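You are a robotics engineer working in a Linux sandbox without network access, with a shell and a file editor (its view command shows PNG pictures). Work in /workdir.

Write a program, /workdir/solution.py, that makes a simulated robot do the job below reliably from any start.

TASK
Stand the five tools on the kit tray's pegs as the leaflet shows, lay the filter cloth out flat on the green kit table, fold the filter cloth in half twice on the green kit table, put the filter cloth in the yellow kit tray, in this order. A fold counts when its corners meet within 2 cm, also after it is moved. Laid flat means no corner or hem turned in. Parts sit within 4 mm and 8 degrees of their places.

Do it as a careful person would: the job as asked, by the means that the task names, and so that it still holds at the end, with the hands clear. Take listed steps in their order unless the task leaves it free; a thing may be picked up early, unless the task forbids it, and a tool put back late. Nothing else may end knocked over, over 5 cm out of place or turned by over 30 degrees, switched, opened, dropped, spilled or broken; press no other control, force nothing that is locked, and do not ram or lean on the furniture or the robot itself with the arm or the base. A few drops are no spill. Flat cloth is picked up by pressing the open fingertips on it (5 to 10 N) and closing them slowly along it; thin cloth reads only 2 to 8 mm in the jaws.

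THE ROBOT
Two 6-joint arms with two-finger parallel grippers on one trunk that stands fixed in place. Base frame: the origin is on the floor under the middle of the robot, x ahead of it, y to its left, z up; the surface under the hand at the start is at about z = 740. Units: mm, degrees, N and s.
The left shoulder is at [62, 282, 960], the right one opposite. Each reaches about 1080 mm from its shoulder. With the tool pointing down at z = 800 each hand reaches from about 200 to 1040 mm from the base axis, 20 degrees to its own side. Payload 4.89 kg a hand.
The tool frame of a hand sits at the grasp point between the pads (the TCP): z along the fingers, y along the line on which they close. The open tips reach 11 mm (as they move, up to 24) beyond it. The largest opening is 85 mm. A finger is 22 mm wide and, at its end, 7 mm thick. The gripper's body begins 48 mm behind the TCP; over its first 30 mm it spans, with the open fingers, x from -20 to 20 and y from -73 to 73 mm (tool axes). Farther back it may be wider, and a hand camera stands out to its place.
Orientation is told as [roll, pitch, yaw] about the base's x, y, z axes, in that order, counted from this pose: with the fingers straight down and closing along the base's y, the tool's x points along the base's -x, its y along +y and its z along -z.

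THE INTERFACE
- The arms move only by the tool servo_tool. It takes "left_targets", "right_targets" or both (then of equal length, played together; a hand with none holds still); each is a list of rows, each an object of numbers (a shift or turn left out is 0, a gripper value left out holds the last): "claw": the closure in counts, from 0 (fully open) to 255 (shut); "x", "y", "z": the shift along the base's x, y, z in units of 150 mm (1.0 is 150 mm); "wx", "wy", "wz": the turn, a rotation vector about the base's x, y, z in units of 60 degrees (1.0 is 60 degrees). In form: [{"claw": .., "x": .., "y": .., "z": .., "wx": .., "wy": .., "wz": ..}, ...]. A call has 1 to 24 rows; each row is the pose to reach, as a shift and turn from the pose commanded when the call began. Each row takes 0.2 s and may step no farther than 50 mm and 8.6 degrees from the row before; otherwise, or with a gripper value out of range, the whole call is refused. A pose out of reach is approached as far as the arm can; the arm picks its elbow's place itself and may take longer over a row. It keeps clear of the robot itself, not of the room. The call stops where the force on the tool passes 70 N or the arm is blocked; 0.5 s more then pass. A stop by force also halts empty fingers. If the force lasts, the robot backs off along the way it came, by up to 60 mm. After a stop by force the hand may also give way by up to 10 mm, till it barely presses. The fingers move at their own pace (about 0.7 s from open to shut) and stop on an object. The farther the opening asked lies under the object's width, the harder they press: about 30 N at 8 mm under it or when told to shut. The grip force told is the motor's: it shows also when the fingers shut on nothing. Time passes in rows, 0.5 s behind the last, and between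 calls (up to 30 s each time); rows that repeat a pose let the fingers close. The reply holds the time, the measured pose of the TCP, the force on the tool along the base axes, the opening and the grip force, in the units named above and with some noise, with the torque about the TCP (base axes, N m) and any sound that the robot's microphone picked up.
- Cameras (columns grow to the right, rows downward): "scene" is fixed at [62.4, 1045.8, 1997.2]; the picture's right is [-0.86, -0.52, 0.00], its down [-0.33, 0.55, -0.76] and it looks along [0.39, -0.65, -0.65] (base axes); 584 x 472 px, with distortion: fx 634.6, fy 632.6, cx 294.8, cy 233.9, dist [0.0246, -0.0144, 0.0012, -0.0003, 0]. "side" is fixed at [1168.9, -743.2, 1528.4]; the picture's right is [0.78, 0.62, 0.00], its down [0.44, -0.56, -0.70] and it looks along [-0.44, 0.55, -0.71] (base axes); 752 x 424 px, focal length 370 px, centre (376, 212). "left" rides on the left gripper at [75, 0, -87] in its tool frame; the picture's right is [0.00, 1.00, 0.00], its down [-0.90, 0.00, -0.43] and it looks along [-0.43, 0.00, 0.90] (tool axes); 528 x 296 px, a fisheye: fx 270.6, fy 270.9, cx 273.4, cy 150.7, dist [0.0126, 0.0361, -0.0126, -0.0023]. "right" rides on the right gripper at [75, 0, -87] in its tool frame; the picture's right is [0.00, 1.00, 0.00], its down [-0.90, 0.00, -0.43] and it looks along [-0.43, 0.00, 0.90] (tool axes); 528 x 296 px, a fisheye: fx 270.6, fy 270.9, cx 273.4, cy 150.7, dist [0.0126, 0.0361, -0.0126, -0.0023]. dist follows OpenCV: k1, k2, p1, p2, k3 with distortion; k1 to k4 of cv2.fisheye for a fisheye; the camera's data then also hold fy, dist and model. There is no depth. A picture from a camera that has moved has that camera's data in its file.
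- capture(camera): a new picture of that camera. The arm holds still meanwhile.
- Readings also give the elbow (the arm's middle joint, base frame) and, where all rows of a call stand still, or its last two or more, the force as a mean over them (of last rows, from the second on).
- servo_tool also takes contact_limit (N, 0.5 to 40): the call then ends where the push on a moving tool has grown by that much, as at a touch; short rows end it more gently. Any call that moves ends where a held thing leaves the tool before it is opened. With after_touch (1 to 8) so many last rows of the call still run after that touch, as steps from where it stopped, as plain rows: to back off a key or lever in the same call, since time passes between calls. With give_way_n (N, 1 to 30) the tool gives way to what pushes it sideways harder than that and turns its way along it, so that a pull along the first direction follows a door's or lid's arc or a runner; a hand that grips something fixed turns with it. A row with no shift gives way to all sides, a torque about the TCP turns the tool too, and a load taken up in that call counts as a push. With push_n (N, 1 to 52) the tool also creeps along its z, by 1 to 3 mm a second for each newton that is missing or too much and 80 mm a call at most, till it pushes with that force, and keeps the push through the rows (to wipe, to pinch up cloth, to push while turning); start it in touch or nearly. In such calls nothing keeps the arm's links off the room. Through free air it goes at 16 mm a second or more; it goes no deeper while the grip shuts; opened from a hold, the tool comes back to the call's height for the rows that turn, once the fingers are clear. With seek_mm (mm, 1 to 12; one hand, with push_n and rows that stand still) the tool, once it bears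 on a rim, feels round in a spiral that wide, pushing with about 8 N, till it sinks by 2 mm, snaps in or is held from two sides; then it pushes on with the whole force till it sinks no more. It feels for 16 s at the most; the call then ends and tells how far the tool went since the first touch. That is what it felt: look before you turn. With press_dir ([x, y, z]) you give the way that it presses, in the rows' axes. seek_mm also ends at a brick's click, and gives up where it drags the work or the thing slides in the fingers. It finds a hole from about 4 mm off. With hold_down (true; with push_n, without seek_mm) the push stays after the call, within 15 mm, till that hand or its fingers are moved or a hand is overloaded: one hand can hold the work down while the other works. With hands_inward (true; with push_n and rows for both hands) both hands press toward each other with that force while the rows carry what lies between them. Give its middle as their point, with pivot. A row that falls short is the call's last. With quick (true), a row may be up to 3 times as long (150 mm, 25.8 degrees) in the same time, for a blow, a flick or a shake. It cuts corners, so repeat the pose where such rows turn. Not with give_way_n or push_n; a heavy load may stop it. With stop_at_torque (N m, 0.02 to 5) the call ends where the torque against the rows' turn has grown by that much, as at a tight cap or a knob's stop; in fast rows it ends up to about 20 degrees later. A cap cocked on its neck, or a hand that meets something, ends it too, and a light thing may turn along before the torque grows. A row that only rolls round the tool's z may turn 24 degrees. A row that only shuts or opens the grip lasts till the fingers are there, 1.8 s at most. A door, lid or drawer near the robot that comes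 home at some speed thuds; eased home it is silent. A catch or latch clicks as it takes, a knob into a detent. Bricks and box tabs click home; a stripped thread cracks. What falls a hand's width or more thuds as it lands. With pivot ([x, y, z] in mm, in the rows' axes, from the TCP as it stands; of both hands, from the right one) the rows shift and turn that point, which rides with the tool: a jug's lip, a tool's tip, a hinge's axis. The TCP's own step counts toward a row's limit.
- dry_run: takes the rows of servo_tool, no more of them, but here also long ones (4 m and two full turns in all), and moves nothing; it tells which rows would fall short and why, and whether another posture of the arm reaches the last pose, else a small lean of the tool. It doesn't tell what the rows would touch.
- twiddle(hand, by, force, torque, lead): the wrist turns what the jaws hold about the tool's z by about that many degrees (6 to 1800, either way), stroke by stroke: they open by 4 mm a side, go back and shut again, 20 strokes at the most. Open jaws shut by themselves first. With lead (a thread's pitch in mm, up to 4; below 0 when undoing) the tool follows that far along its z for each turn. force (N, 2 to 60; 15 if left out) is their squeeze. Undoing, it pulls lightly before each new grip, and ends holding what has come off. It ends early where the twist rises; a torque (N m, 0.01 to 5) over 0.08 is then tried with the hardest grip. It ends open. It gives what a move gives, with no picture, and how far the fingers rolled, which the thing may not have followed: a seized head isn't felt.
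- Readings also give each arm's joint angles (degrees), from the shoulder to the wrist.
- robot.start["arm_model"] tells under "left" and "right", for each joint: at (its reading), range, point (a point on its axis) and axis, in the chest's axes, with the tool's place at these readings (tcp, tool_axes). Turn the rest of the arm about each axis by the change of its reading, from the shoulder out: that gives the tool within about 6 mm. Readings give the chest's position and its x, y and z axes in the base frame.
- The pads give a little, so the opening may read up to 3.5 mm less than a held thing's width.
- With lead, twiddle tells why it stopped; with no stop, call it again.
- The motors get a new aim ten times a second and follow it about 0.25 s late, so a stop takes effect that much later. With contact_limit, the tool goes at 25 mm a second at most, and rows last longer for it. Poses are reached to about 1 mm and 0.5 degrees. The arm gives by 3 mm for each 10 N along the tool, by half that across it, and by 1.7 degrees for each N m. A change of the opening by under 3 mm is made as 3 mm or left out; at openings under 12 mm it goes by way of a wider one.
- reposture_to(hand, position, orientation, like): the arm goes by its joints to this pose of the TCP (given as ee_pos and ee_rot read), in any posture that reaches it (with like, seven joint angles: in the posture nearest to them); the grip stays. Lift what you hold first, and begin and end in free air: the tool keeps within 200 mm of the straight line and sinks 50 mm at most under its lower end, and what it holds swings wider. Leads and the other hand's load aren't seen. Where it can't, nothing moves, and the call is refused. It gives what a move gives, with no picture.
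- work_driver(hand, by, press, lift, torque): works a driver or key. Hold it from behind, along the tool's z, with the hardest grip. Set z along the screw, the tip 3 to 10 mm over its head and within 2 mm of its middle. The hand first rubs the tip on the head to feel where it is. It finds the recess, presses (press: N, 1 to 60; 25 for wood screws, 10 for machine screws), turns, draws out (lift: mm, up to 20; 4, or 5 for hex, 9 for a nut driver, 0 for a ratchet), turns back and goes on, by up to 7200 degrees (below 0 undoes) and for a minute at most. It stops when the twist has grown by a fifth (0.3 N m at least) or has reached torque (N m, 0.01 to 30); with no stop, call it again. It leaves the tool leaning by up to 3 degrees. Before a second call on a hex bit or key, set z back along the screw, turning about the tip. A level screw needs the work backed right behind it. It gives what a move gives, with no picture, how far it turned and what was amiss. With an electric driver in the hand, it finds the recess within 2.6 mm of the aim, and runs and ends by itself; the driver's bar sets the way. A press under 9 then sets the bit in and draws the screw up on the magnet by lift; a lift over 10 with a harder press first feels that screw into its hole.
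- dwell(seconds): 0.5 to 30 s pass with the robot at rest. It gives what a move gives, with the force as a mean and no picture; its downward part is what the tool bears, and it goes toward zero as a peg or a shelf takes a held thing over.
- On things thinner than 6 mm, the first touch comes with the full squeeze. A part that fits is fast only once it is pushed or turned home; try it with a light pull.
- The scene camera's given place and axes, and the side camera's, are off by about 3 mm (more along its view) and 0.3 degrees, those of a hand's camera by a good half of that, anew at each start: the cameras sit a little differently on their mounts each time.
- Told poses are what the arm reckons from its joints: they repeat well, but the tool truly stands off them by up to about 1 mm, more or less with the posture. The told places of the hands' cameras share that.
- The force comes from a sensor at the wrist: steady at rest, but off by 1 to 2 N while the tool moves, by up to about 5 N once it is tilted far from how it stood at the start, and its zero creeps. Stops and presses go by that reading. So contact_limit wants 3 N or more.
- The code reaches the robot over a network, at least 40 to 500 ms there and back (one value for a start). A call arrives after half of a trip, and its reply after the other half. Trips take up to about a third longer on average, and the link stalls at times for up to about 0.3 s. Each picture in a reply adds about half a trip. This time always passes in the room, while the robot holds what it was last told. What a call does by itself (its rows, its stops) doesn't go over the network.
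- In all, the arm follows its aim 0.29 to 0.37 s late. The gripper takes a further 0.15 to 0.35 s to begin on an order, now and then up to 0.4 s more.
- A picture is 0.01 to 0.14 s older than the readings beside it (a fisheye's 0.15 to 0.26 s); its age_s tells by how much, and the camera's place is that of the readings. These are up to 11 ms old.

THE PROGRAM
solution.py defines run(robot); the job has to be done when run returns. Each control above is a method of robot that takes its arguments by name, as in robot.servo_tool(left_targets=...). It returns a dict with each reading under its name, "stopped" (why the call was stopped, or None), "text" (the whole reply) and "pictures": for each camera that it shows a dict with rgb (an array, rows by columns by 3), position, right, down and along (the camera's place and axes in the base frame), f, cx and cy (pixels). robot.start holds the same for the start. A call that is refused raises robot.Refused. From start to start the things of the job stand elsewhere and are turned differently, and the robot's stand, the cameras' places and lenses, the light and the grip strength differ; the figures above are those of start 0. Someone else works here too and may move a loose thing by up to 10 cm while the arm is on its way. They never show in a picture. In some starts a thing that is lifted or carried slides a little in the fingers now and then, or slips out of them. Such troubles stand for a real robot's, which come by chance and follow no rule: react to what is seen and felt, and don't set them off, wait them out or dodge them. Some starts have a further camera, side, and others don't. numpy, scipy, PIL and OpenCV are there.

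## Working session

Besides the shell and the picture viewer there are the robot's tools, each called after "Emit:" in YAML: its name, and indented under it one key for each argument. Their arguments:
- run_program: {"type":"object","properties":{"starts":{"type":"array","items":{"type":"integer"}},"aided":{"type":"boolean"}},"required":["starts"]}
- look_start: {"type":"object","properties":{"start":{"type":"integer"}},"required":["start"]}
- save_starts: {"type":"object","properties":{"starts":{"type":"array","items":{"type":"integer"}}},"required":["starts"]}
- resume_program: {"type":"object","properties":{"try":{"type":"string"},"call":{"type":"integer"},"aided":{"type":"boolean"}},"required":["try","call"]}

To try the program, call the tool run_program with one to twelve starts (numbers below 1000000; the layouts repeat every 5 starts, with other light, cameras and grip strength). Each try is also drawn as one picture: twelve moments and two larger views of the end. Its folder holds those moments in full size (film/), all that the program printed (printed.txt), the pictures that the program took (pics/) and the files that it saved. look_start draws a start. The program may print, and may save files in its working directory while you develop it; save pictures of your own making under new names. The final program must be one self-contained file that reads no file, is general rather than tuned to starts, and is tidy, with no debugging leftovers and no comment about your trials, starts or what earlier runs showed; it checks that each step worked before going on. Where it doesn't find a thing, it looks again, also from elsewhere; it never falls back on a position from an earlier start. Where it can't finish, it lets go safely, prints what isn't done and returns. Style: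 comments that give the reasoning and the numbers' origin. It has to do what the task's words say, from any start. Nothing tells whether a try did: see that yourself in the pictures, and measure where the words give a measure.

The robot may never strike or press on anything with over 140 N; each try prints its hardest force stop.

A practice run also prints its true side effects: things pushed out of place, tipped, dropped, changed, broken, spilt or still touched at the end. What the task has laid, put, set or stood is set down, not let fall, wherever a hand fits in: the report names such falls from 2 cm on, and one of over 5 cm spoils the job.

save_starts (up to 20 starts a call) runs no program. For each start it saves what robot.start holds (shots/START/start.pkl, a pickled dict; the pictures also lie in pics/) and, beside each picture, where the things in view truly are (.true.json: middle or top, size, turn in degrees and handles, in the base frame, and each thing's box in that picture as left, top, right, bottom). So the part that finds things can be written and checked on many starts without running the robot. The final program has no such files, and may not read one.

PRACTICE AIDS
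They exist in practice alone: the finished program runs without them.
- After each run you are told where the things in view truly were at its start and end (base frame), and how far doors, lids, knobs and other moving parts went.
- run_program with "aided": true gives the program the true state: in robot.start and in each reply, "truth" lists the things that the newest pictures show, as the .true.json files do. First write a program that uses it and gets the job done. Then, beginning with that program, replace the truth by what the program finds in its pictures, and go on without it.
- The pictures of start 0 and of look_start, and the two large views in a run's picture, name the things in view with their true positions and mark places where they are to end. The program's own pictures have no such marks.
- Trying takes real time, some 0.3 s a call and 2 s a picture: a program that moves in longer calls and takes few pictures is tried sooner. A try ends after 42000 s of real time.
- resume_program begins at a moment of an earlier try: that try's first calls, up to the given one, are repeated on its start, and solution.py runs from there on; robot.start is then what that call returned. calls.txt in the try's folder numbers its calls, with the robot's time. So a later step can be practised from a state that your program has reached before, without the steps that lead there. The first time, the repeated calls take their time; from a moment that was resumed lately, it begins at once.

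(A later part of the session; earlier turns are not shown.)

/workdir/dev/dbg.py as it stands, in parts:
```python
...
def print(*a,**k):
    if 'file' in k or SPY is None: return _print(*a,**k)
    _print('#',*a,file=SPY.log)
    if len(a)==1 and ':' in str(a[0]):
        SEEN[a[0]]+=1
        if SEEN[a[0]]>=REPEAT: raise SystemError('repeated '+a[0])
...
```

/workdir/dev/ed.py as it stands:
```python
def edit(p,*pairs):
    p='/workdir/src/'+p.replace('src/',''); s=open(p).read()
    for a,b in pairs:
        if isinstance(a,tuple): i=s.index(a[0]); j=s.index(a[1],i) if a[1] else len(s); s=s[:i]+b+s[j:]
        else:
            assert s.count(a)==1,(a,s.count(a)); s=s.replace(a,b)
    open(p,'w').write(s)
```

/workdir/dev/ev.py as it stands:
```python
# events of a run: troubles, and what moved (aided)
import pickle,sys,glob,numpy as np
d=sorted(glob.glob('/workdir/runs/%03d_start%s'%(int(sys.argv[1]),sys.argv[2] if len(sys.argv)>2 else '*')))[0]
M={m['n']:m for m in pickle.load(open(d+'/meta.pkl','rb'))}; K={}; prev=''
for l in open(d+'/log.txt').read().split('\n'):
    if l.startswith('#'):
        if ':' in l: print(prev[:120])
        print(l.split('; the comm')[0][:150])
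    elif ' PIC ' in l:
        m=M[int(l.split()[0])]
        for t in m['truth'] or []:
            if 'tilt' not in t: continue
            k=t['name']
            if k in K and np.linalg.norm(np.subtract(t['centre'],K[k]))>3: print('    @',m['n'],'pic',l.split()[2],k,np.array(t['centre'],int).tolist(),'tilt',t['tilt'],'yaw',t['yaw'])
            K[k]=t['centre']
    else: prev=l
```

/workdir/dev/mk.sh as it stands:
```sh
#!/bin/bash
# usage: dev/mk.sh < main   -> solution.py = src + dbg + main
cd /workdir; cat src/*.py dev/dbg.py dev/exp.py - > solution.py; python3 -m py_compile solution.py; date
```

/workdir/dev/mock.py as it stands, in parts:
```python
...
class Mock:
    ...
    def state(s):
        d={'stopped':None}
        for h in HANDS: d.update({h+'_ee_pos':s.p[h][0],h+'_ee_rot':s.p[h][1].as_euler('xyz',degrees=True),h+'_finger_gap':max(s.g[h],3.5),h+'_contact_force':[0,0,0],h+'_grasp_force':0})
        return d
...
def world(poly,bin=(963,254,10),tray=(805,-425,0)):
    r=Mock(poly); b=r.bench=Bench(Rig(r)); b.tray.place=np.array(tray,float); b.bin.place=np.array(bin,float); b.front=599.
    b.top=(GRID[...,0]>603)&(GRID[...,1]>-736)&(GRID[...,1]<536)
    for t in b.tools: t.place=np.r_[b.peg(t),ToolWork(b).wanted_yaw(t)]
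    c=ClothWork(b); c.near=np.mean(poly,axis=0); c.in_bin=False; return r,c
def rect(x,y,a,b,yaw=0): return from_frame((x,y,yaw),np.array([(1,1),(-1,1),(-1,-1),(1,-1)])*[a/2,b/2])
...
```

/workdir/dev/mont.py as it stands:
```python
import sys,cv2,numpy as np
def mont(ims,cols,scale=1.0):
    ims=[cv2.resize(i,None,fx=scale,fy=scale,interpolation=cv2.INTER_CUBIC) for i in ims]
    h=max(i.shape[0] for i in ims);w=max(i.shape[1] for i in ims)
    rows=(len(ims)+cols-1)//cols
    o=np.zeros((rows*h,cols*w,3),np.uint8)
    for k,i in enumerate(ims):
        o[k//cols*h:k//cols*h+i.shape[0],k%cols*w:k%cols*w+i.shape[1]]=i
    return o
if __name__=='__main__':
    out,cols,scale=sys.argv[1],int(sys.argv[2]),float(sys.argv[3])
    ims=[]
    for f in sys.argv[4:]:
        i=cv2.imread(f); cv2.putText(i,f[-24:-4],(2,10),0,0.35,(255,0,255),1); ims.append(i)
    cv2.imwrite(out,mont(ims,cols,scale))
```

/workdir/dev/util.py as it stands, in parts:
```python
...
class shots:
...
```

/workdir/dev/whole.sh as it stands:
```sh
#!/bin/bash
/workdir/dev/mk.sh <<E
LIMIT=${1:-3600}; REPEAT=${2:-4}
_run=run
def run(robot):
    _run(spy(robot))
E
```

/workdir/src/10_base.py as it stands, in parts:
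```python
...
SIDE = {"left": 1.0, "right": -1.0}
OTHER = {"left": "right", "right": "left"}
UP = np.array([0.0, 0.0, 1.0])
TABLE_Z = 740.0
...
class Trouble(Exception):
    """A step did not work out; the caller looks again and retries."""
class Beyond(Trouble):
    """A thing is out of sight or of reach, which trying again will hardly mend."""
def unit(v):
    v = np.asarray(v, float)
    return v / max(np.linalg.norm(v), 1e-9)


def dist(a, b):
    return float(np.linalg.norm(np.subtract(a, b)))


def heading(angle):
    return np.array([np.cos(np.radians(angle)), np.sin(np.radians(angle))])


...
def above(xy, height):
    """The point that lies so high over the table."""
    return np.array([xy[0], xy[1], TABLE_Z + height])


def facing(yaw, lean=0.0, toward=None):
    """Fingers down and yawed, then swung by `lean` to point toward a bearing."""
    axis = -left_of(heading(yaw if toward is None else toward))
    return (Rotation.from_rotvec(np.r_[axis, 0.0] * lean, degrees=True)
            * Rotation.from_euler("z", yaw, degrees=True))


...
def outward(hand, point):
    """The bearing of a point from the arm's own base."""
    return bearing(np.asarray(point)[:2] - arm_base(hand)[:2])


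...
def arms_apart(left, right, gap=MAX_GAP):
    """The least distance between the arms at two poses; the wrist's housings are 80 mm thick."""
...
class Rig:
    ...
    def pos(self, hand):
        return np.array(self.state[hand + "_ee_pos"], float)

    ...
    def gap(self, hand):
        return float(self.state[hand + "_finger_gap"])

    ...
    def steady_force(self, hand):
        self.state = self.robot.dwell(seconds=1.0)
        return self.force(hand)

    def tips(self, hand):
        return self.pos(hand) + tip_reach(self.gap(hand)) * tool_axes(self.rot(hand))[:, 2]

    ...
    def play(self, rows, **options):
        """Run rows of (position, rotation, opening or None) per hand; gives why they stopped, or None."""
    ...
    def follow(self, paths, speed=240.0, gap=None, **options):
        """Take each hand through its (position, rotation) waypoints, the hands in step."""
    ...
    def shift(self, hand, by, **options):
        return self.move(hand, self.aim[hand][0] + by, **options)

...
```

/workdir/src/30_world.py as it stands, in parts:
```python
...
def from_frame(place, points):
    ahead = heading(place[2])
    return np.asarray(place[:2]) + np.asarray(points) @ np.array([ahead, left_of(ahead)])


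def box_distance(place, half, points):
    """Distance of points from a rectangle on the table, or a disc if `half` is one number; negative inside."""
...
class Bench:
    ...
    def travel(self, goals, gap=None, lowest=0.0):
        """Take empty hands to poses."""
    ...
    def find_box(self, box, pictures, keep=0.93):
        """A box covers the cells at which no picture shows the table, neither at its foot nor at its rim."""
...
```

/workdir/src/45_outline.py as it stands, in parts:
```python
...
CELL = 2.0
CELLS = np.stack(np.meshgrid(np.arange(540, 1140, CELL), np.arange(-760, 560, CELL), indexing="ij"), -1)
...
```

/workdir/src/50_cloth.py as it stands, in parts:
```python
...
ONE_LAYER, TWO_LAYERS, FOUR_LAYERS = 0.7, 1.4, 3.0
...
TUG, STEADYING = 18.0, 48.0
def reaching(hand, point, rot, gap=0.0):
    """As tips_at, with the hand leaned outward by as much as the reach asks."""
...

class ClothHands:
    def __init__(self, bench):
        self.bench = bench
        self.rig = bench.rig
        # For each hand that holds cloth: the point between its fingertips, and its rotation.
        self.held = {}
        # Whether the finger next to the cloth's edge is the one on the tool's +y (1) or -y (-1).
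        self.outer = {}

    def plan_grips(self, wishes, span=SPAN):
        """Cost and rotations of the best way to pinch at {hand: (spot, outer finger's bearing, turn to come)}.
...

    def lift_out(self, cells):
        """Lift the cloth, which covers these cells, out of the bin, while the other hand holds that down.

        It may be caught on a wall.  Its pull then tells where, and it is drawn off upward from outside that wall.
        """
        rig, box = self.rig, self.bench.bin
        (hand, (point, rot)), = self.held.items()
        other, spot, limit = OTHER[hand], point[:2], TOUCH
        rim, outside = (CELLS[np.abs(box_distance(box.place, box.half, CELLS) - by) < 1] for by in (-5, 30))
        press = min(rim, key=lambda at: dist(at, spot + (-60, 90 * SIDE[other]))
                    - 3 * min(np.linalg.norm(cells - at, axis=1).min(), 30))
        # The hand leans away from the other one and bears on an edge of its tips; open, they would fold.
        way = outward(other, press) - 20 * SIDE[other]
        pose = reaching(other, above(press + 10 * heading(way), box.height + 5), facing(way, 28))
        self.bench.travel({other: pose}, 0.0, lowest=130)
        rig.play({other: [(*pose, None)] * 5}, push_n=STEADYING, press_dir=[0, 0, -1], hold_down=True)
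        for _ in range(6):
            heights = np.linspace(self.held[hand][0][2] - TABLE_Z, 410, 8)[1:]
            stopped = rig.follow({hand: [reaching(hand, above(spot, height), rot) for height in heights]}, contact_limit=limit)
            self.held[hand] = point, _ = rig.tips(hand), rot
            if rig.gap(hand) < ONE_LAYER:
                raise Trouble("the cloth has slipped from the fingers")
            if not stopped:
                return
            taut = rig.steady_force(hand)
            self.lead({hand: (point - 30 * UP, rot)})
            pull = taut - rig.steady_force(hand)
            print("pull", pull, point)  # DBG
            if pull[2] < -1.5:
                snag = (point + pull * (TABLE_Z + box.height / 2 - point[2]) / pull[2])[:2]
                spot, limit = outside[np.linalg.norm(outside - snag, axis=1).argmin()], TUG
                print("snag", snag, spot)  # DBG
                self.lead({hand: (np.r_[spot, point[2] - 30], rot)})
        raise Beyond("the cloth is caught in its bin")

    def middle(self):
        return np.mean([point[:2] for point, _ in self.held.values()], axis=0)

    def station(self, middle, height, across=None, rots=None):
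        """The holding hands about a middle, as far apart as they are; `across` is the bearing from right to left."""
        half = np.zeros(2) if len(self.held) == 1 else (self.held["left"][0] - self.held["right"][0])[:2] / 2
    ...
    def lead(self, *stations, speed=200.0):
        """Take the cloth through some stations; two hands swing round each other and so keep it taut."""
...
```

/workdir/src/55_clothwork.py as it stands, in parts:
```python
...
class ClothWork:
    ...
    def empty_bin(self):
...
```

View /workdir/tmp/a.png

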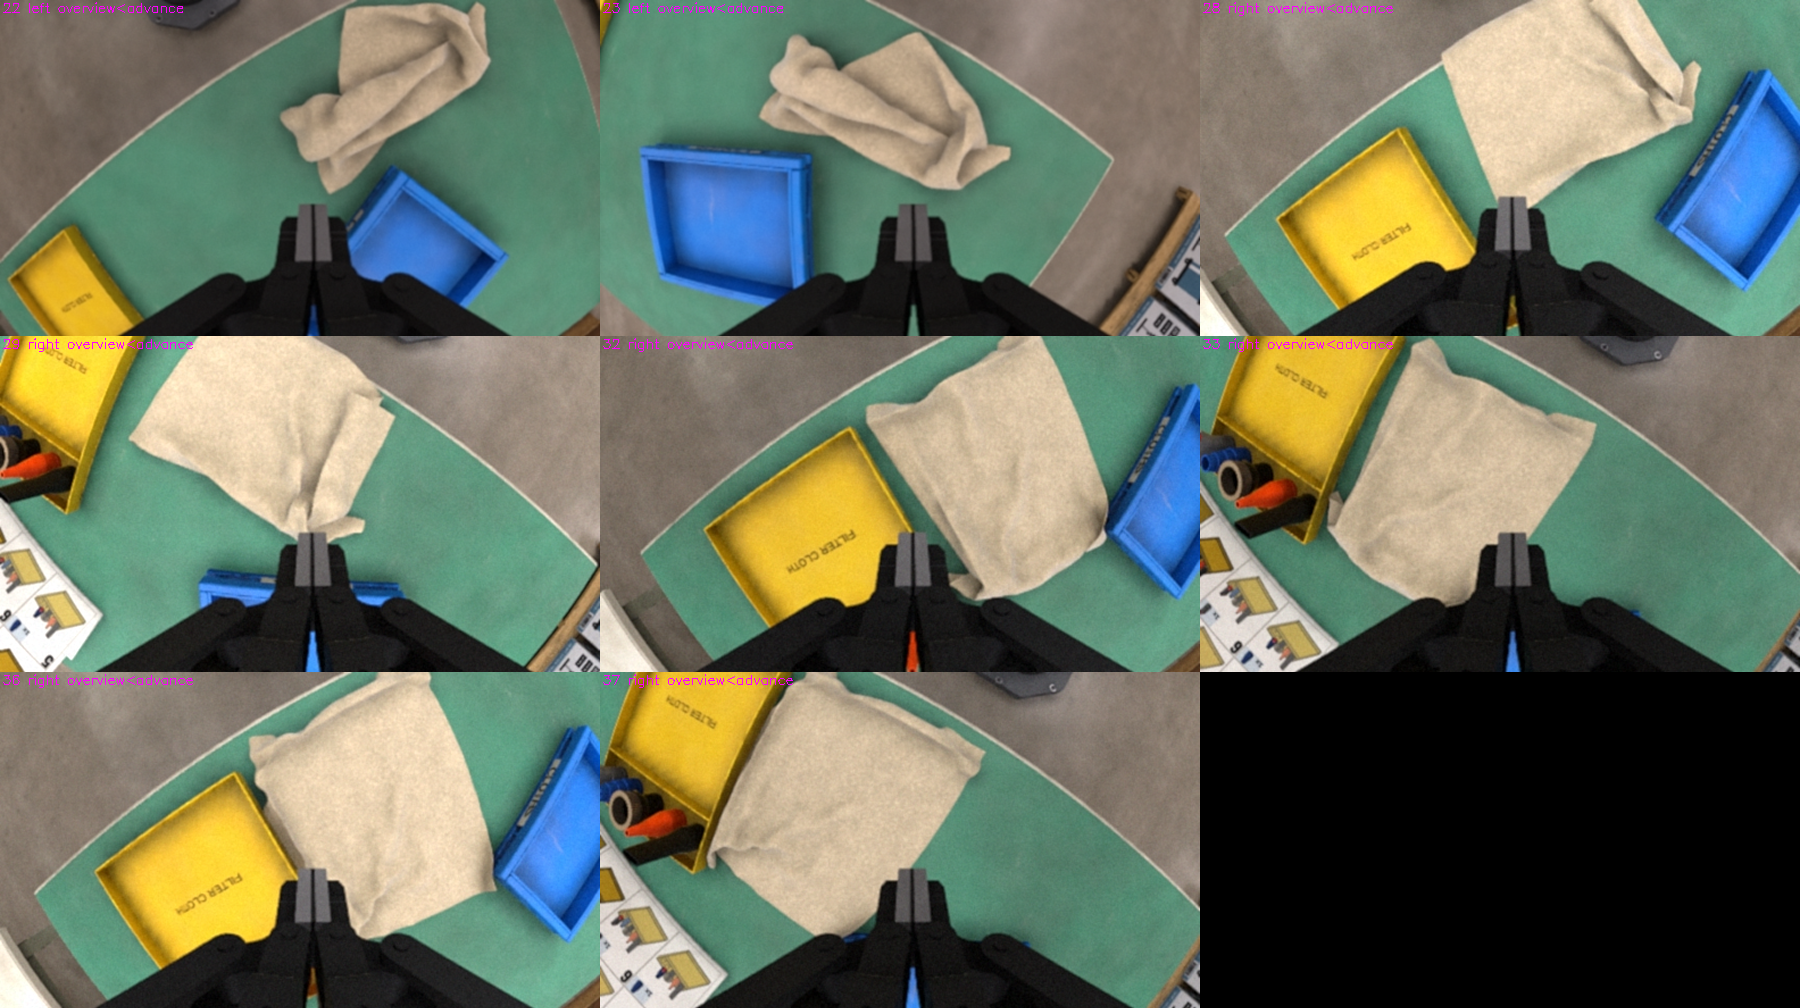

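```bash
cd /workdir; python3 - <<'E'
import sys; sys.path.insert(0,'dev')
from ed import edit
edit('50_cloth.py',
(('    def lift_out(self, cells):','    def middle(self):'),'''    def lift_out(self, cells):
        """Lift the cloth, which covers these cells, out of the bin, while the other hand holds that down by its rim."""
        box = self.bench.bin
        (hand, (point, _)), = self.held.items()
        other = OTHER[hand]
        press = min(around(box, -5), key=lambda at: dist(at, point[:2] + (-60, 120 * SIDE[other]))
                    - 3 * min(np.linalg.norm(cells - at, axis=1).min(), 30))
        # The hand leans away from the other one and bears on an edge of its tips; open, they would fold.
        way = outward(other, press) - 20 * SIDE[other]
        pose = reaching(other, above(press + 10 * heading(way), box.height + 5), facing(way, 30))
        self.bench.travel({other: pose}, 0.0, lowest=130)
        self.rig.play({other: [(*pose, None)] * 5}, push_n=STEADYING, press_dir=[0, 0, -1], hold_down=True)
        try:
            self.draw_free(hand)
        finally:
            # The first 30 mm only take the press off.
            self.rig.shift(other, 70 * UP - np.r_[20 * heading(way), 0.0] * 0)

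    def draw_free(self, hand):
        """The cloth may be caught on a wall.  Its pull then tells where, and it is drawn off upward from outside that wall."""
        rig, box = self.rig, self.bench.bin
        point, rot = self.held[hand]
        limit = TUG / 2
        for _ in range(6):
            way = [reaching(hand, at, rot) for at in np.linspace(point, above(point, 410), 8)[1:]]
            stopped = rig.follow({hand: way}, contact_limit=limit)
            self.held[hand] = point, _ = rig.tips(hand), rot
            if rig.gap(hand) < ONE_LAYER:
                raise Trouble("the cloth has slipped from the fingers")
            if not stopped:
                return
            taut = rig.steady_force(hand)
            self.lead({hand: (point - 30 * UP, rot)})
            pull = taut - rig.steady_force(hand)
            print("pull", pull, point)  # DBG
            if pull[2] < -2:
                snag = (point + pull * (TABLE_Z + box.height / 2 - point[2]) / pull[2])[:2]
                overs = (np.r_[at, point[2] - 30] for at in sorted(around(box, 30), key=lambda at: dist(at, snag)))
                over = next(at for at in overs if arms_apart(**{**rig.aim, hand: reaching(hand, at, rot)}) > 12)
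                print("snag", snag, over)  # DBG
                self.lead({hand: (over, rot)})
                limit = TUG
            point, _ = self.held[hand]
        raise Beyond("the cloth is caught in its bin")

'''),
('self.rig.shift(other, 70 * UP - np.r_[20 * heading(way), 0.0] * 0)','self.rig.play({other: [(self.rig.pos(other) + rise * UP, pose[1], None) for rise in (30, 55)]})'),
('''

class ClothHands:''','''

def around(box, by):
    """The points that lie so far outside a box's walls."""
    return CELLS[np.abs(box_distance(box.place, box.half, CELLS) - by) < CELL / 2]


class ClothHands:'''))
E
sed -n 1,200p dev/mock.py | head -120
```

```text
# kinematic mock: cloth is a flat polygon drawn on a green table; catches typos and reach problems
from util import *
import util
from ik import ik,q0,slack,links
G=Rig.__init__.__globals__
class Mock:
    class Refused(Exception): pass
    def __init__(s,poly):
        s.poly=np.array(poly,float); s.p={h:(PARKED[h][0].copy(),facing(0)) for h in HANDS}; s.g={h:85. for h in HANDS}; s.start=s.state(); s.t=0; s.bench=None; s.v=False; s.q={h:ik(h,*s.p[h],q0(h)) for h in HANDS}
    def state(s):
        d={'stopped':None}
        for h in HANDS: d.update({h+'_ee_pos':s.p[h][0],h+'_ee_rot':s.p[h][1].as_euler('xyz',degrees=True),h+'_finger_gap':max(s.g[h],3.5),h+'_contact_force':[0,0,0],h+'_grasp_force':0})
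        return d
    def servo_tool(s,**k):
        import sys
        f=sys._getframe(1); n=[]
        while f:
            if f.f_code.co_name not in('play','follow','move','shift'): n.append(f.f_code.co_name)
            f=f.f_back
        P={}
        for h in HANDS:
            o,r=s.p[h]; P[h]=[]
            for row in k.get(h+'_targets',[]):
                q=(o+150*np.array([row[a] for a in 'xyz']),Rotation.from_rotvec([60*row['w'+a] for a in 'xyz'],degrees=True)*r)
                assert dist(q[0],s.p[h][0])<50.01 and np.degrees((q[1]*s.p[h][1].inv()).magnitude())<8.61,n
                s.p[h]=q; s.g[h]=85.2*(1-row['claw']/255) if 'claw' in row else s.g[h]; P[h].append((*q,s.g[h]))
            if P[h]:
                m=min(reach_margin(h,*q[:2]) for q in P[h]); c=min(clearance(s.bench.obstacles(),*hand_spheres(*q)) for q in P[h])
                if m<0 or c<3 or s.v: print('  ',n[:2],h,'margin %.0f clear %.0f'%(m,c),s.p[h][0]-[0,0,740],s.p[h][1].as_euler('xyz',degrees=True))
        N=max(map(len,P.values())); s.t+=0.2*N+1
        dm=999; sl={h:np.full(6,999.) for h in HANDS}; low=999
        for i in range(N):
            B=[]
            for h in HANDS:
                pose=P[h][i] if P[h] else (*s.p[h],s.g[h]); s.q[h]=ik(h,*pose[:2],s.q[h]); sl[h]=np.minimum(sl[h],slack(h,s.q[h]))
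                (a,ra),(b,rb)=hand_spheres(*pose),links(h,s.q[h]); k=ra<44; B.append((np.vstack([a[k],b]),np.r_[ra[k],rb])); low=min(low,clearance(s.bench.obstacles()+[((999,0,0),np.array([400.,1000]),0)],b,rb))
            (a,ra),(b,rb)=B; dm=min(dm,(np.linalg.norm(a[:,None]-b,axis=-1)-ra[:,None]-rb).min())
        if s.v or dm<25 or low<20 or min(map(min,sl.values()))<4: print('       arms apart %d links clear %d'%(dm,low),*['%s j%d %d'%(h,sl[h].argmin()+1,sl[h].min()) for h in HANDS],n[:2],*[s.q[h].astype(int) for h in HANDS])
        return s.state()
    def capture(s,camera):
        pos,rot=s.p[camera]; A=tool_axes(rot); ax=CAMERA_AXES@A.T
        d=dict(rgb=np.zeros((296,528,3),np.uint8),position=pos+A@CAMERA_IN_TOOL,right=ax[0],down=ax[1],along=ax[2],f=270.,cx=273,cy=150,dist=[0,0,0,0],model='fisheye')
        p=Picture(d,0); xy=p.on_level(np.stack(np.meshgrid(np.arange(528),np.arange(296)),-1),0); im=d['rgb']; im[:]=(130,120,110); im[xy[...,0]>603]=TABLE_RGB
        m=cv2.fillPoly(np.zeros((2000,2000),np.uint8),[np.round(s.poly+[0,1000]).astype(np.int32)],1); ij=np.clip(np.round(xy+[0,1000]),0,1999).astype(int)
        for b,c in((s.bench.tray,(240,200,40)),(s.bench.bin,(20,90,200))): im[box_distance(b.place,b.half,xy)<0]=c
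        im[m[ij[...,1],ij[...,0]]>0]=(210,195,170)
        return {'pictures':{camera:d}}
def world(poly,bin=(963,254,10),tray=(805,-425,0)):
    r=Mock(poly); b=r.bench=Bench(Rig(r)); b.tray.place=np.array(tray,float); b.bin.place=np.array(bin,float); b.front=599.
    b.top=(GRID[...,0]>603)&(GRID[...,1]>-736)&(GRID[...,1]<536)
    for t in b.tools: t.place=np.r_[b.peg(t),ToolWork(b).wanted_yaw(t)]
    c=ClothWork(b); c.near=np.mean(poly,axis=0); c.in_bin=False; return r,c
def rect(x,y,a,b,yaw=0): return from_frame((x,y,yaw),np.array([(1,1),(-1,1),(-1,-1),(1,-1)])*[a/2,b/2])
if __name__=='__main__':
  for bin in ((963,254,10),(932,172,1)):
    for name,poly,folds in (('dogear',[(788+175,-150+146-30),(788+175-30,-150+146),*rect(788,-150,349,291)[1:]],0),('over',rect(750,-130,349,291,8),0),('half',rect(740,100,160,340,10),0),('tri',[(620,0),(640,380),(800,150)],0),
        ('flat',rect(788,-150,349,291),0),('flat2',rect(759,-105,291,349),0),('once',rect(764,-150,172,292),1),('once2',rect(760,-110,292,172),1),('twice',rect(692,-120,143,172),2)):
        r,c=world(poly,bin); c.folds=folds; print('==',name)
        if folds==1:
            def f(*a,rise=c.hands.rise): r.poly=rect(719,-108,292,172); rise(*a)
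            c.hands.rise=f
        for i in range(1+(name=='dogear')): c.advance()
        print('t',int(r.t))
    r,c=world(rect(930,250,120,200),bin); c.in_bin=True; print('== heap'); c.take_heap(); c.lay_in_line(); c.bench.gauge_box(c.bench.bin); print(c.bench.bin.place)
```

```bash
cd /workdir && sed -i 's/for rise in (30, 55)\]/for rise in (30, 60)]/' src/50_cloth.py && cat > dev/m3.py <<'E'
from mock import *
for bin in ((963,254,10),(950,227,4),(991,160,26),(932,172,1)):
  for sn in ((-109,36),(-109,-10),(0,134)):
    r,c=world(rect(*from_frame(bin,(-5,85)),160,190,bin[2]),bin); c.in_bin=True; print('== heap',bin,sn)
    snag=above(from_frame(bin,sn),20); st={'n':0}
    orig=r.servo_tool
    def servo(**k):
        if k.get('contact_limit')==TUG/2:
            k['left_targets']=k['left_targets'][:int(len(k['left_targets'])*0.6)]; d=orig(**k); d['stopped']='touch'; return d
        return orig(**k)
    def dwell(seconds):
        d=r.state(); st['n']+=1
        if st['n']%2: d['left_contact_force']=7*unit(snag-c.rig.tips('left'))
        return d
    r.servo_tool=servo; r.dwell=dwell
    c.empty_bin(); print(c.bench.bin.place)
E
cd dev && python3 m3.py 2>&1 | cut -c1-170
```

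```text
== heap (963, 254, 10) (-109, 36)
pull [-1.5 -0.6 -6.8] [902.  292.  991.3]
snag [850.  270.8] [820.  266.  961.3]
[989.  275.2 -89. ]
== heap (963, 254, 10) (-109, -10)
pull [-1.3 -1.9 -6.6] [902.  292.  991.3]
snag [857.9 225.9] [828.  218.  961.3]
[989.  275.2 -89. ]
== heap (963, 254, 10) (0, 134)
pull [ 1.   2.6 -6.4] [902.  292.  991.3]
snag [939.3 384.9] [938.  396.  961.3]
[989.  275.2 -89. ]
== heap (950, 227, 4) (-109, 36)
pull [-1.6 -0.3 -6.8] [894.  266.  991.3]
snag [839.4 255.4] [808.  256.  961.3]
[978. 249. -90.]
== heap (950, 227, 4) (-109, -10)
pull [-1.5 -1.6 -6.6] [894.  266.  991.3]
snag [842.5 210. ] [812.  208.  961.3]
[978. 249. -90.]
== heap (950, 227, 4) (0, 134)
pull [ 1.3  2.6 -6.4] [894.  266.  991.3]
snag [940.1 359.7] [940.  370.  961.3]
[978. 249. -90.]
== heap (991, 160, 26) (-109, 36)
pull [-1.2 -1.4 -6.7] [918.  194.  992.4]
snag [877.7 145.1] [850.  132.  962.4]
[1008.6  179.8  -65.4]
== heap (991, 160, 26) (-109, -10)
pull [-0.6 -2.5 -6.5] [918.  194.  992.4]
snag [897.6 104.2] [850.  128.  962.4]
[1008.6  179.8  -65.4]
== heap (991, 160, 26) (0, 134)
pull [ 0.4  2.4 -6.6] [918.  194.  992.4]
snag [932.1 279.5] [924.  294.  962.4]
[1008.6  179.8  -65.4]
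== heap (932, 172, 1) (-109, 36)
pull [-1.6 -0.4 -6.8] [878.  220.  991.3]
snag [823.  206.2] [792.  206.  961.3]
[961.8 189.7  86.9]
== heap (932, 172, 1) (-109, -10)
pull [-1.6 -1.7 -6.6] [878.  220.  991.3]
snag [823.8 160.7] [794.  154.  961.3]
[961.8 189.7  86.9]
== heap (932, 172, 1) (0, 134)
pull [ 1.4  2.4 -6.4] [878.  220.  991.3]
snag [929.1 305.1] [930.  312.  961.3]
[961.8 189.7  86.9]
```

```bash
cd /workdir/dev && python3 - <<'E'
from util import *
from mock import world,rect
for run in (40,29,27):
    S=shots(run); idx=[i for i,m in enumerate(S.meta) if 'gauge_b' in m['where']]
    r,c=world(rect(700,0,10,10)); b=c.bench
    for i in idx[::2]+[0]:
        P=[S[i],S[i+1]] if i else [S[k] for k in range(4)]; b.bin.place=None
        t=[t for p in P for t in p.meta['truth'] if t['name']=='cloth bin'][0]
        print(run,i,b.find_box(b.bin,P),t['centre'],t['yaw']+90)
E
```

```text
40 4 [990.7 160.9  26.1] [991.0, 160.0, 762.0] 26.0
40 16 [991.2 159.6  27. ] [993.0, 159.0, 762.0] 27.0
40 24 [966.9 102.3  25.2] [968.0, 101.0, 762.0] 25.0
40 0 [992.  161.5  26.6] [991.0, 160.0, 762.0] 26.0
29 24 [947.7 222.1   3.4] [950.0, 227.0, 762.0] 4.0Traceback (most recent call last):
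  File "<stdin>", line 8, in <module>
IndexError: list index out of range
```

```bash
cd /workdir && dev/whole.sh 4500 3
```

```text
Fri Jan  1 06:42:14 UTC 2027
```

Emit:
run_program:
  starts: [8]
  aided: true

```text
start 8: the program crashed; ended at 708 s after 336 calls; force stops 0; side effects: wk bin was pushed out of place; wk cloth is still touched; picture: runs/041_start8/film.png
truly, at the start (base frame, mm): crevice tool middle [823.0, 356.0, 807.0], turned -56.0 degrees; blower cone middle [661.0, 290.0, 792.0], turned -73.0 degrees; dusting brush middle [762.0, 231.0, 778.0], turned -73.0 degrees; stepped adaptor middle [751.0, 127.0, 781.0], turned -116.0 degrees; upholstery tool middle [701.0, 38.0, 777.0], turned -79.0 degrees; filter cloth middle [937.0, 258.0, 779.0], its own corners [[881.0, 214.0, 749.0], [935.0, 151.0, 763.0], [999.0, 293.0, 800.0], [906.0, 338.0, 741.0]], 19% lying open; green kit table top [965.0, -100.0, 740.0], turned -90.0 degrees; yellow kit tray top [762.0, -425.0, 744.0], turned -90.0 degrees; kit tray middle [805.0, -425.0, 755.0], turned -90.0 degrees
truly, at the end (base frame, mm): crevice tool middle [900.0, -319.0, 811.0], turned -87.0 degrees; blower cone middle [903.0, -362.0, 796.0], turned -80.0 degrees; dusting brush middle [906.0, -416.0, 782.0], turned 4.0 degrees; stepped adaptor middle [910.0, -471.0, 785.0], turned -62.0 degrees; upholstery tool middle [912.0, -516.0, 781.0], turned -89.0 degrees; filter cloth middle [696.0, -122.0, 746.0], its own corners [[722.0, -224.0, 744.0], [782.0, -226.0, 741.0], [626.0, 50.0, 759.0], [790.0, -33.0, 741.0]], 44% lying open; green kit table top [965.0, -100.0, 740.0], turned -90.0 degrees; yellow kit tray top [751.0, -428.0, 744.0], turned -86.0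 degrees; kit tray middle [794.0, -426.0, 755.0], turned -86.0 degrees; cloth bin middle [872.0, 179.0, 762.0], turned -86.0 degrees
Traceback (most recent call last):
  File "solution.py", line 2156, in run
    _run(spy(robot))
    ~~~~^^^^^^^^^^^^
  File "solution.py", line 2068, in run
    stowed = cloth_work.finish()
  File "solution.py", line 2035, in finish
    if self.advance():
       ~~~~~~~~~~~~^^
  File "solution.py", line 2014, in advance
    self.lay_in_line()
    ~~~~~~~~~~~~~~~~^^
  File "solution.py", line 1785, in lay_in_line
    self.hands.touch_down(90 * SIDE[hand], end, 400.0, rots={hand: facing(0)}, low=14.0, flatter=1.2)
    ~~~~~~~~~~~~~~~~~~~~~^^^^^^^^^^^^^^^^^^^^^^^^^^^^^^^^^^^^^^^^^^^^^^^^^^^^^^^^^^^^^^^^^^^^^^^^^^^^
  File "solution.py", line 1564, in touch_down
    self.lead(self.station(self.middle(), height), stations[0])
    ~~~~~~~~~^^^^^^^^^^^^^^^^^^^^^^^^^^^^^^^^^^^^^^^^^^^^^^^^^^
  File "solution.py", line 1539, in lead
    stopped = self.rig.follow(paths, speed=245, gap=0.0)
  File "solution.py", line 265, in follow
    return self.play(rows, **options)
           ~~~~~~~~~^^^^^^^^^^^^^^^^^
  File "solution.py", line 220, in play
    self.state = self.robot.servo_tool(**targets, **options)
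                 ~~~~~~~~~~~~~~~~~~~~~^^^^^^^^^^^^^^^^^^^^^^
  File "solution.py", line 2094, in servo_tool
    if time.time()-T0>LIMIT: raise SystemError('dev time limit')
                             ^^^^^^^^^^^^^^^^^^^^^^^^^^^^^^^^^^^
SystemError: dev time limit
```

```bash
cd /workdir; cat > dev/c2.sh <<'E'
#!/bin/bash
# shortest cloth log
cat /workdir/runs/$(printf %03d $1)_start${2:-*}/log.txt | sed -n '/take_heap\|overview/,$p' | grep -E "^#|PIC.*overview|pinch<|lift_out|draw_free|take_edge|slide<|stopped|leant|wipe" | awk '/PIC.*overview/{c++; if(c%2) next} {print}' | grep -v -E "pinch<.* g(39|40)\." | sed 's/array//g; s/ F\[[^]]*\]//g; s/overview<advance//; s/np.float64//g' | cut -c1-${W:-165}
E
chmod +x dev/c2.sh; python3 dev/ev.py 41 8 | grep -v -E "seat|peg \[|tap \(0, 0\) [345]|tilt 0|corner|plans|folds" | head -30; dev/c2.sh 41 8
```

```text
39 t77/288 carry<put_on_peg R [828.2,-83.2,113.5] [0,-10,80] F[0,0,1] g0.0/31 stopped in row 20 (right hand): the held t
# blower cone: stopped in row 20 (right hand): the held thing left the tool
    @ 54 pic 16 blower cone [843, -345, 843] tilt 1 yaw -87.0
    @ 70 pic 20 dusting brush [843, -406, 829] tilt 7 yaw 0.0
69 t133/489 carry<put_on_peg R [843.5,-397.7,119.6] [0,-30,90] F[0,1,1] g54.4/42
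# dusting brush: the dusting brush hangs askew in the right hand
# tap (0, 0) 21.200000000000045
# proud 1.407557629782218
110 t210/666 carry<put_on_peg R [732.5,-319.3,131.7] [0,0,0] F[0,1,1] g0.0/34 stopped in row 18 (right hand): the held t
# upholstery tool: stopped in row 18 (right hand): the held thing left the tool
    @ 125 pic 32 upholstery tool [943, -587, 826] tilt 1 yaw -93.0
# offs [[0.2, 0.5, -3.0], [0.1, 1.6, 0.0], [-0.2, 0.0, 0.0], [0.0, -1.8, 0.0], [-0.9, -1.2, -3.0]] [np.float64(0.81), np.float64(0.92), np.float64(0.8
149 t269/901 lift_out<empty_bin R [823.1,116.0,75.8] [0,-30,55] g0.0/34
150 t270/925 lift_out<empty_bin R [822.8,116.0,71.9] [0,-31,55] g0.0/32
151 t287/1090 draw_free<lift_out L [926.4,239.5,436.0] [0,-20,-12] g3.5/38
152 t288/1103 lift_out<empty_bin R [823.0,116.0,102.6] [0,-29,55] g0.0/33
165 PIC 44 left  [[693,127,4],[774,203,16],[795,324,1],[675,106,1]] 0.29 48.0
# folds 0 excess [-141.4 -138.8] fill 0.950 flaws [3906, 947, 138, 610] [729.1 238.2 105.3]
# plans (1817, [768, 360], [830, 166], 1, 0, None) (2271, [673, 343], [653, 119], -1, 180, None)
# left corner [673.2 343.3] -225 89 -> [675.2 337.3] -225 156
# right corner [653.5 119.2] -140 597 -> [673.3 103. ] -113 96
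170 t326/1467 pinch<take_corners L [722.9,320.6,29.4] [0,0,-91] g4.0/41 R [703.1,131.3,27.4] [0,0,-95] g1.6/33
172 t334/1606 stretch<lay_open L [698.6,7.8,347.0] [0,0,-85] g4.0/42 R [698.7,-308.8,344.7] [0,0,-89] g1.6/33 stopped in row 19 (left hand): TOUCH
175 t343/1744 unpinch<lay_open L [639.5,30.5,26.8] [0,0,-85] g44.0/1 R [639.7,-277.8,22.5] [0,0,-89] g44.8/1
181 PIC 48 right  [[631,-245,2],[804,-42,1],[729,86,4],[785,9,1]] 0.38 41.0
# folds 0 excess [ -80.9 -157.3] fill 1.073 flaws [851, 1286, 4243, 1245] [711.  -59.8  85.7]
# plans (2202, [791, 59], [635, -238], 0, 0, None) (2236, [821, 10], [635, -238], 0, 0, None) (2392, [722, 97], [635, -238], 0, 180, None) (2708, [643, 87], [635, -2
# right corner [ 635.2 -238.2] -108 278 -> [ 639.2 -237.5] -110 234
# left corner [791.2  59.5] 54 436 -> [779.   63.5] 71 505
186 t367/1866 pinch<take_corners L [759.8,15.0,24.9] [0,0,-36] g2.9/6 R [640.4,-180.9,27.7] [0,-36,-18] g1.9/5
188 t373/1931 stretch<lay_open L [701.6,-2.9,346.8] [0,0,-8] g2.9/7 R [687.9,-299.4,349.1] [0,-36,10] g1.9/5 stopped in row 11 (right hand): TOUCH
190 t381/2012 unpinch<lay_open L [794.4,92.4,22.9] [0,0,-8] g44.8/1 R [781.6,-242.8,27.4] [0,-36,9] g43.5/1
196 PIC 52 right  [[802,-248,1],[614,-87,4],[596,111,-44],[822,60,1]] 0.7 30.0
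# folds 0 excess [-49.8 -58.2] fill 0.941 flaws [218, 1716, 1027, 219] [708.2 -45.9  83.8]
# plans (1393, [589, 112], [579, -171], -1, 180, 293.0) (1655, [836, 89], [800, -249], 1, 0, 352.0) (1799, [597, 113], [823, 96], 1, 0, None) (1878, [595, 111], [799
# right corner [ 800.4 -249.1] -55 136 -> [ 801.2 -248.1] -54 218
# left corner [836.5  89.6] 39 644 -> [821.   92.9] 44 204
201 t402/2121 pinch<take_corners L [789.6,86.7,34.0] [0,-20,-95] g17.9/42 R [757.6,-226.3,27.8] [0,8,-100] g4.8/11
203 t407/2193 stretch<lay_open L [698.1,24.6,288.6] [-1,-20,-90] g17.9/42 R [698.4,-321.3,287.3] [0,8,-95] g4.5/8 stopped in row 7 (right hand): TOUCH
205 t418/2358 unpinch<lay_open L [771.9,88.0,31.1] [1,-19,-90] g44.8/0 R [771.9,-257.1,24.9] [0,8,-95] g43.5/0
211 PIC 56 right  [[748,-257,20],[590,-269,-85],[589,77,-106],[751,48,1]] 0.58 36.0
# folds 0 excess [  -3.7 -134.9] fill 0.962 flaws [81, 36, 50, 268] [681.6 -88.5  92.1]
# plans (859, [754, 90], [767, -262], 1, 0, 352.0) (1836, [757, 91], [600, -266], 0, 180, None) (1913, [757, 91], [767, -262], 0, 0, None) (3396, [566, 79], [757, 90
# left corner [757.2  91. ] 48 250 -> [759.8  94.5] 53 329
# right corner [ 600. -266.] -132 135 -> [ 603. -267.] -132 69
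220 t445/2497 pinch<take_corners L [713.1,58.6,26.9] [1,-32,-42] g1.9/42 R [640.4,-227.4,26.1] [0,0,-42] g2.9/8
222 t450/2570 stretch<lay_open L [690.2,23.2,348.4] [-1,-32,-25] g1.9/41 R [702.3,-315.1,346.9] [0,0,-26] g2.9/9 stopped in row 9 (left hand): TOUCH
225 t463/2797 unpinch<lay_open L [663.3,124.0,25.0] [0,-32,-25] g44.0/2 R [655.3,-247.9,24.7] [0,0,-26] g44.5/0
231 PIC 62 right  [[798,-193,1],[678,-286,1],[800,28,24],[704,138,1]] 0.53 24.0
# folds 0 excess [  23.4 -142.1] fill 0.970 flaws [131, 973, 4830, 5907] [702.4 -65.   88. ]
# plans (1604, [623, 121], [799, -197], 0, 0, None) (1639, [805, 31], [679, -286], 0, 0, None) (1714, [702, 145], [799, -197], 0, 0, None) (1778, [623, 121], [679, -
# right corner [ 799.5 -197. ] -36 94 -> [ 800.  -194.8] -38 152
# left corner [623.  121.8] 143 102 -> [625.5 121. ] 143 150
236 t486/2993 pinch<take_corners L [661.7,77.0,27.2] [0,36,-126] g3.2/42 R [757.7,-162.1,26.7] [0,0,53] g2.4/15
238 t490/3090 stretch<lay_open L [690.4,-13.9,348.5] [0,36,-146] g2.9/41 R [701.0,-289.7,346.2] [1,0,34] g2.4/16 stopped in row 5 (right hand): TOUCH
240 t499/3233 unpinch<lay_open L [730.8,60.6,29.4] [0,36,-146] g43.5/0 R [766.4,-248.2,24.4] [0,0,34] g44.5/1
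246 PIC 66 right  [[789,-274,1],[592,-213,-97],[622,117,1],[749,28,6]] 0.68 32.0
# folds 0 excess [ -16. -103.] fill 1.005 flaws [986, 1058, 622, 2242] [702. -91.  90.]
# plans (798, [607, 107], [598, -237], -1, 180, 352.0) (1471, [788, -274], [598, -237], 1, 0, None) (1561, [598, -237], [788, -274], -1, 180, None) (1612, [621, 118]
# left corner [607.6 107.7] -226 299 -> [609.6 111.7] -230 296
# right corner [ 598.3 -237.8] -146 119 -> [ 593.3 -237.8] -146 241
251 t522/3342 pinch<take_corners L [655.3,90.5,25.5] [0,0,-91] g2.4/35 R [648.2,-231.6,26.4] [0,0,-102] g2.4/10
255 t533/3455 unpinch<lay_open L [641.0,45.3,23.8] [0,0,-90] g43.5/0 R [641.2,-273.4,25.3] [0,0,-100] g43.5/1
261 PIC 70 right  [[776,-297,59],[701,-261,1],[614,69,4],[847,-33,1]] 0.72 59.0
# folds 0 excess [-16.3 -24.5] fill 0.853 flaws [479, 5676, 146, 1668] [ 712.1 -130.7   73. ]
# plans (1114, [883, -35], [793, -319], 1, 0, 293.0) (1994, [623, 67], [615, -284], -1, 180, 352.0) (1998, [796, -317], [604, -284], 1, 0, None) (2088, [604, -284], 
# left corner [623.4  67.8] -226 500 -> [626.4  67.8] -232 320
# right corner [ 615.6 -284.6] -136 561 -> [ 602.9 -271.6] -161 129
266 t556/3564 pinch<take_corners L [670.7,50.3,26.3] [0,0,-91] g2.9/10 R [664.8,-269.9,27.3] [0,1,-91] g2.9/7
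270 t567/3681 unpinch<lay_open L [642.0,43.8,24.8] [0,0,-90] g43.5/0 R [642.2,-276.2,24.9] [0,0,-90] g44.0/0
276 PIC 74 right  [[793,-295,58],[759,-265,1],[684,66,10],[850,-31,1]] 0.64 58.0
# folds 0 excess [-17.6 -88.8] fill 1.005 flaws [1568, 1890, 947, 1218] [ 748.6 -137.8   79.6]
# plans (1202, [652, 59], [644, -300], -1, 180, 352.0) (1349, [885, -28], [806, -321], 1, 0, 293.0) (2083, [863, 10], [646, -300], 0, 0, None) (2145, [650, 58], [646
# left corner [652.5  59. ] -226 314 -> [653.5  57. ] -226 293
# right corner [ 644.8 -300.1] -136 163 -> [ 644.3 -307.4] -144 252
281 t590/3787 pinch<take_corners L [699.8,41.0,25.8] [0,0,-91] g4.0/42 R [692.8,-280.0,28.8] [0,-12,-91] g6.1/16
285 t601/3897 unpinch<lay_open L [642.0,44.2,23.4] [0,0,-90] g44.0/1 R [641.2,-279.3,26.1] [1,-12,-90] g44.8/1
291 PIC 78 right  [[733,-227,8],[733,-264,1],[649,61,20],[817,-27,1]] 0.58 26.0
# folds 0 excess [ -23.4 -102.7] fill 0.985 flaws [1234, 115, 3148, 1498] [ 722.4 -131.1   88.6]
# plans (1207, [626, 58], [628, -293], -1, 180, 352.0) (1263, [851, -21], [780, -285], 1, 0, 293.0) (2041, [833, 6], [628, -294], 0, 0, None) (2118, [623, 55], [628,
# left corner [626.1  58.7] -224 373 -> [627.4  56.5] -215 267
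# right corner [ 628.4 -293.6] -142 99 -> [ 631.9 -305.8] -137 136
296 t626/3998 pinch<take_corners L [674.3,42.8,26.1] [0,0,-90] g4.0/42 R [678.8,-278.6,28.7] [0,-12,-97] g4.5/42
300 t636/4119 unpinch<lay_open L [641.9,43.7,23.8] [0,0,-90] g44.5/0 R [643.0,-275.4,25.7] [0,-12,-98] g44.0/2
306 PIC 82 right  [[721,-227,7],[722,-255,1],[637,62,21],[806,-29,1]] 0.56 27.0
# folds 0 excess [ -31.5 -110.2] fill 1.007 flaws [1159, 111, 4033, 2273] [ 714.1 -125.    93. ]
# plans (1096, [609, 61], [632, -294], -1, 180, 352.0) (1577, [842, -28], [765, -287], 1, 0, 293.0) (1994, [812, 15], [631, -293], 0, 0, None) (2009, [608, 60], [631
# left corner [609.6  62. ] -220 286 -> [610.4  58.5] -212 209
# right corner [ 632.4 -294.6] -140 76 -> [ 632.6 -304.1] -140 128
311 t659/4221 pinch<take_corners L [659.9,45.4,26.2] [0,0,-86] g4.0/42 R [682.8,-287.9,28.4] [0,-12,-96] g3.5/16
315 t670/4370 unpinch<lay_open L [642.9,58.2,23.6] [0,0,-90] g44.8/0 R [644.7,-273.6,25.8] [0,-12,-100] g44.5/2
321 PIC 86 right  [[730,-238,4],[790,-235,1],[644,74,18],[801,-31,1]] 0.5 28.0
# folds 0 excess [ -24.  -136.7] fill 1.017 flaws [1512, 127, 4251, 2291] [ 713.2 -121.    90. ]
336 t708/4529 pinch<take_heap R [682.2,-127.0,27.1] [0,0,25] g1.6/41
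```

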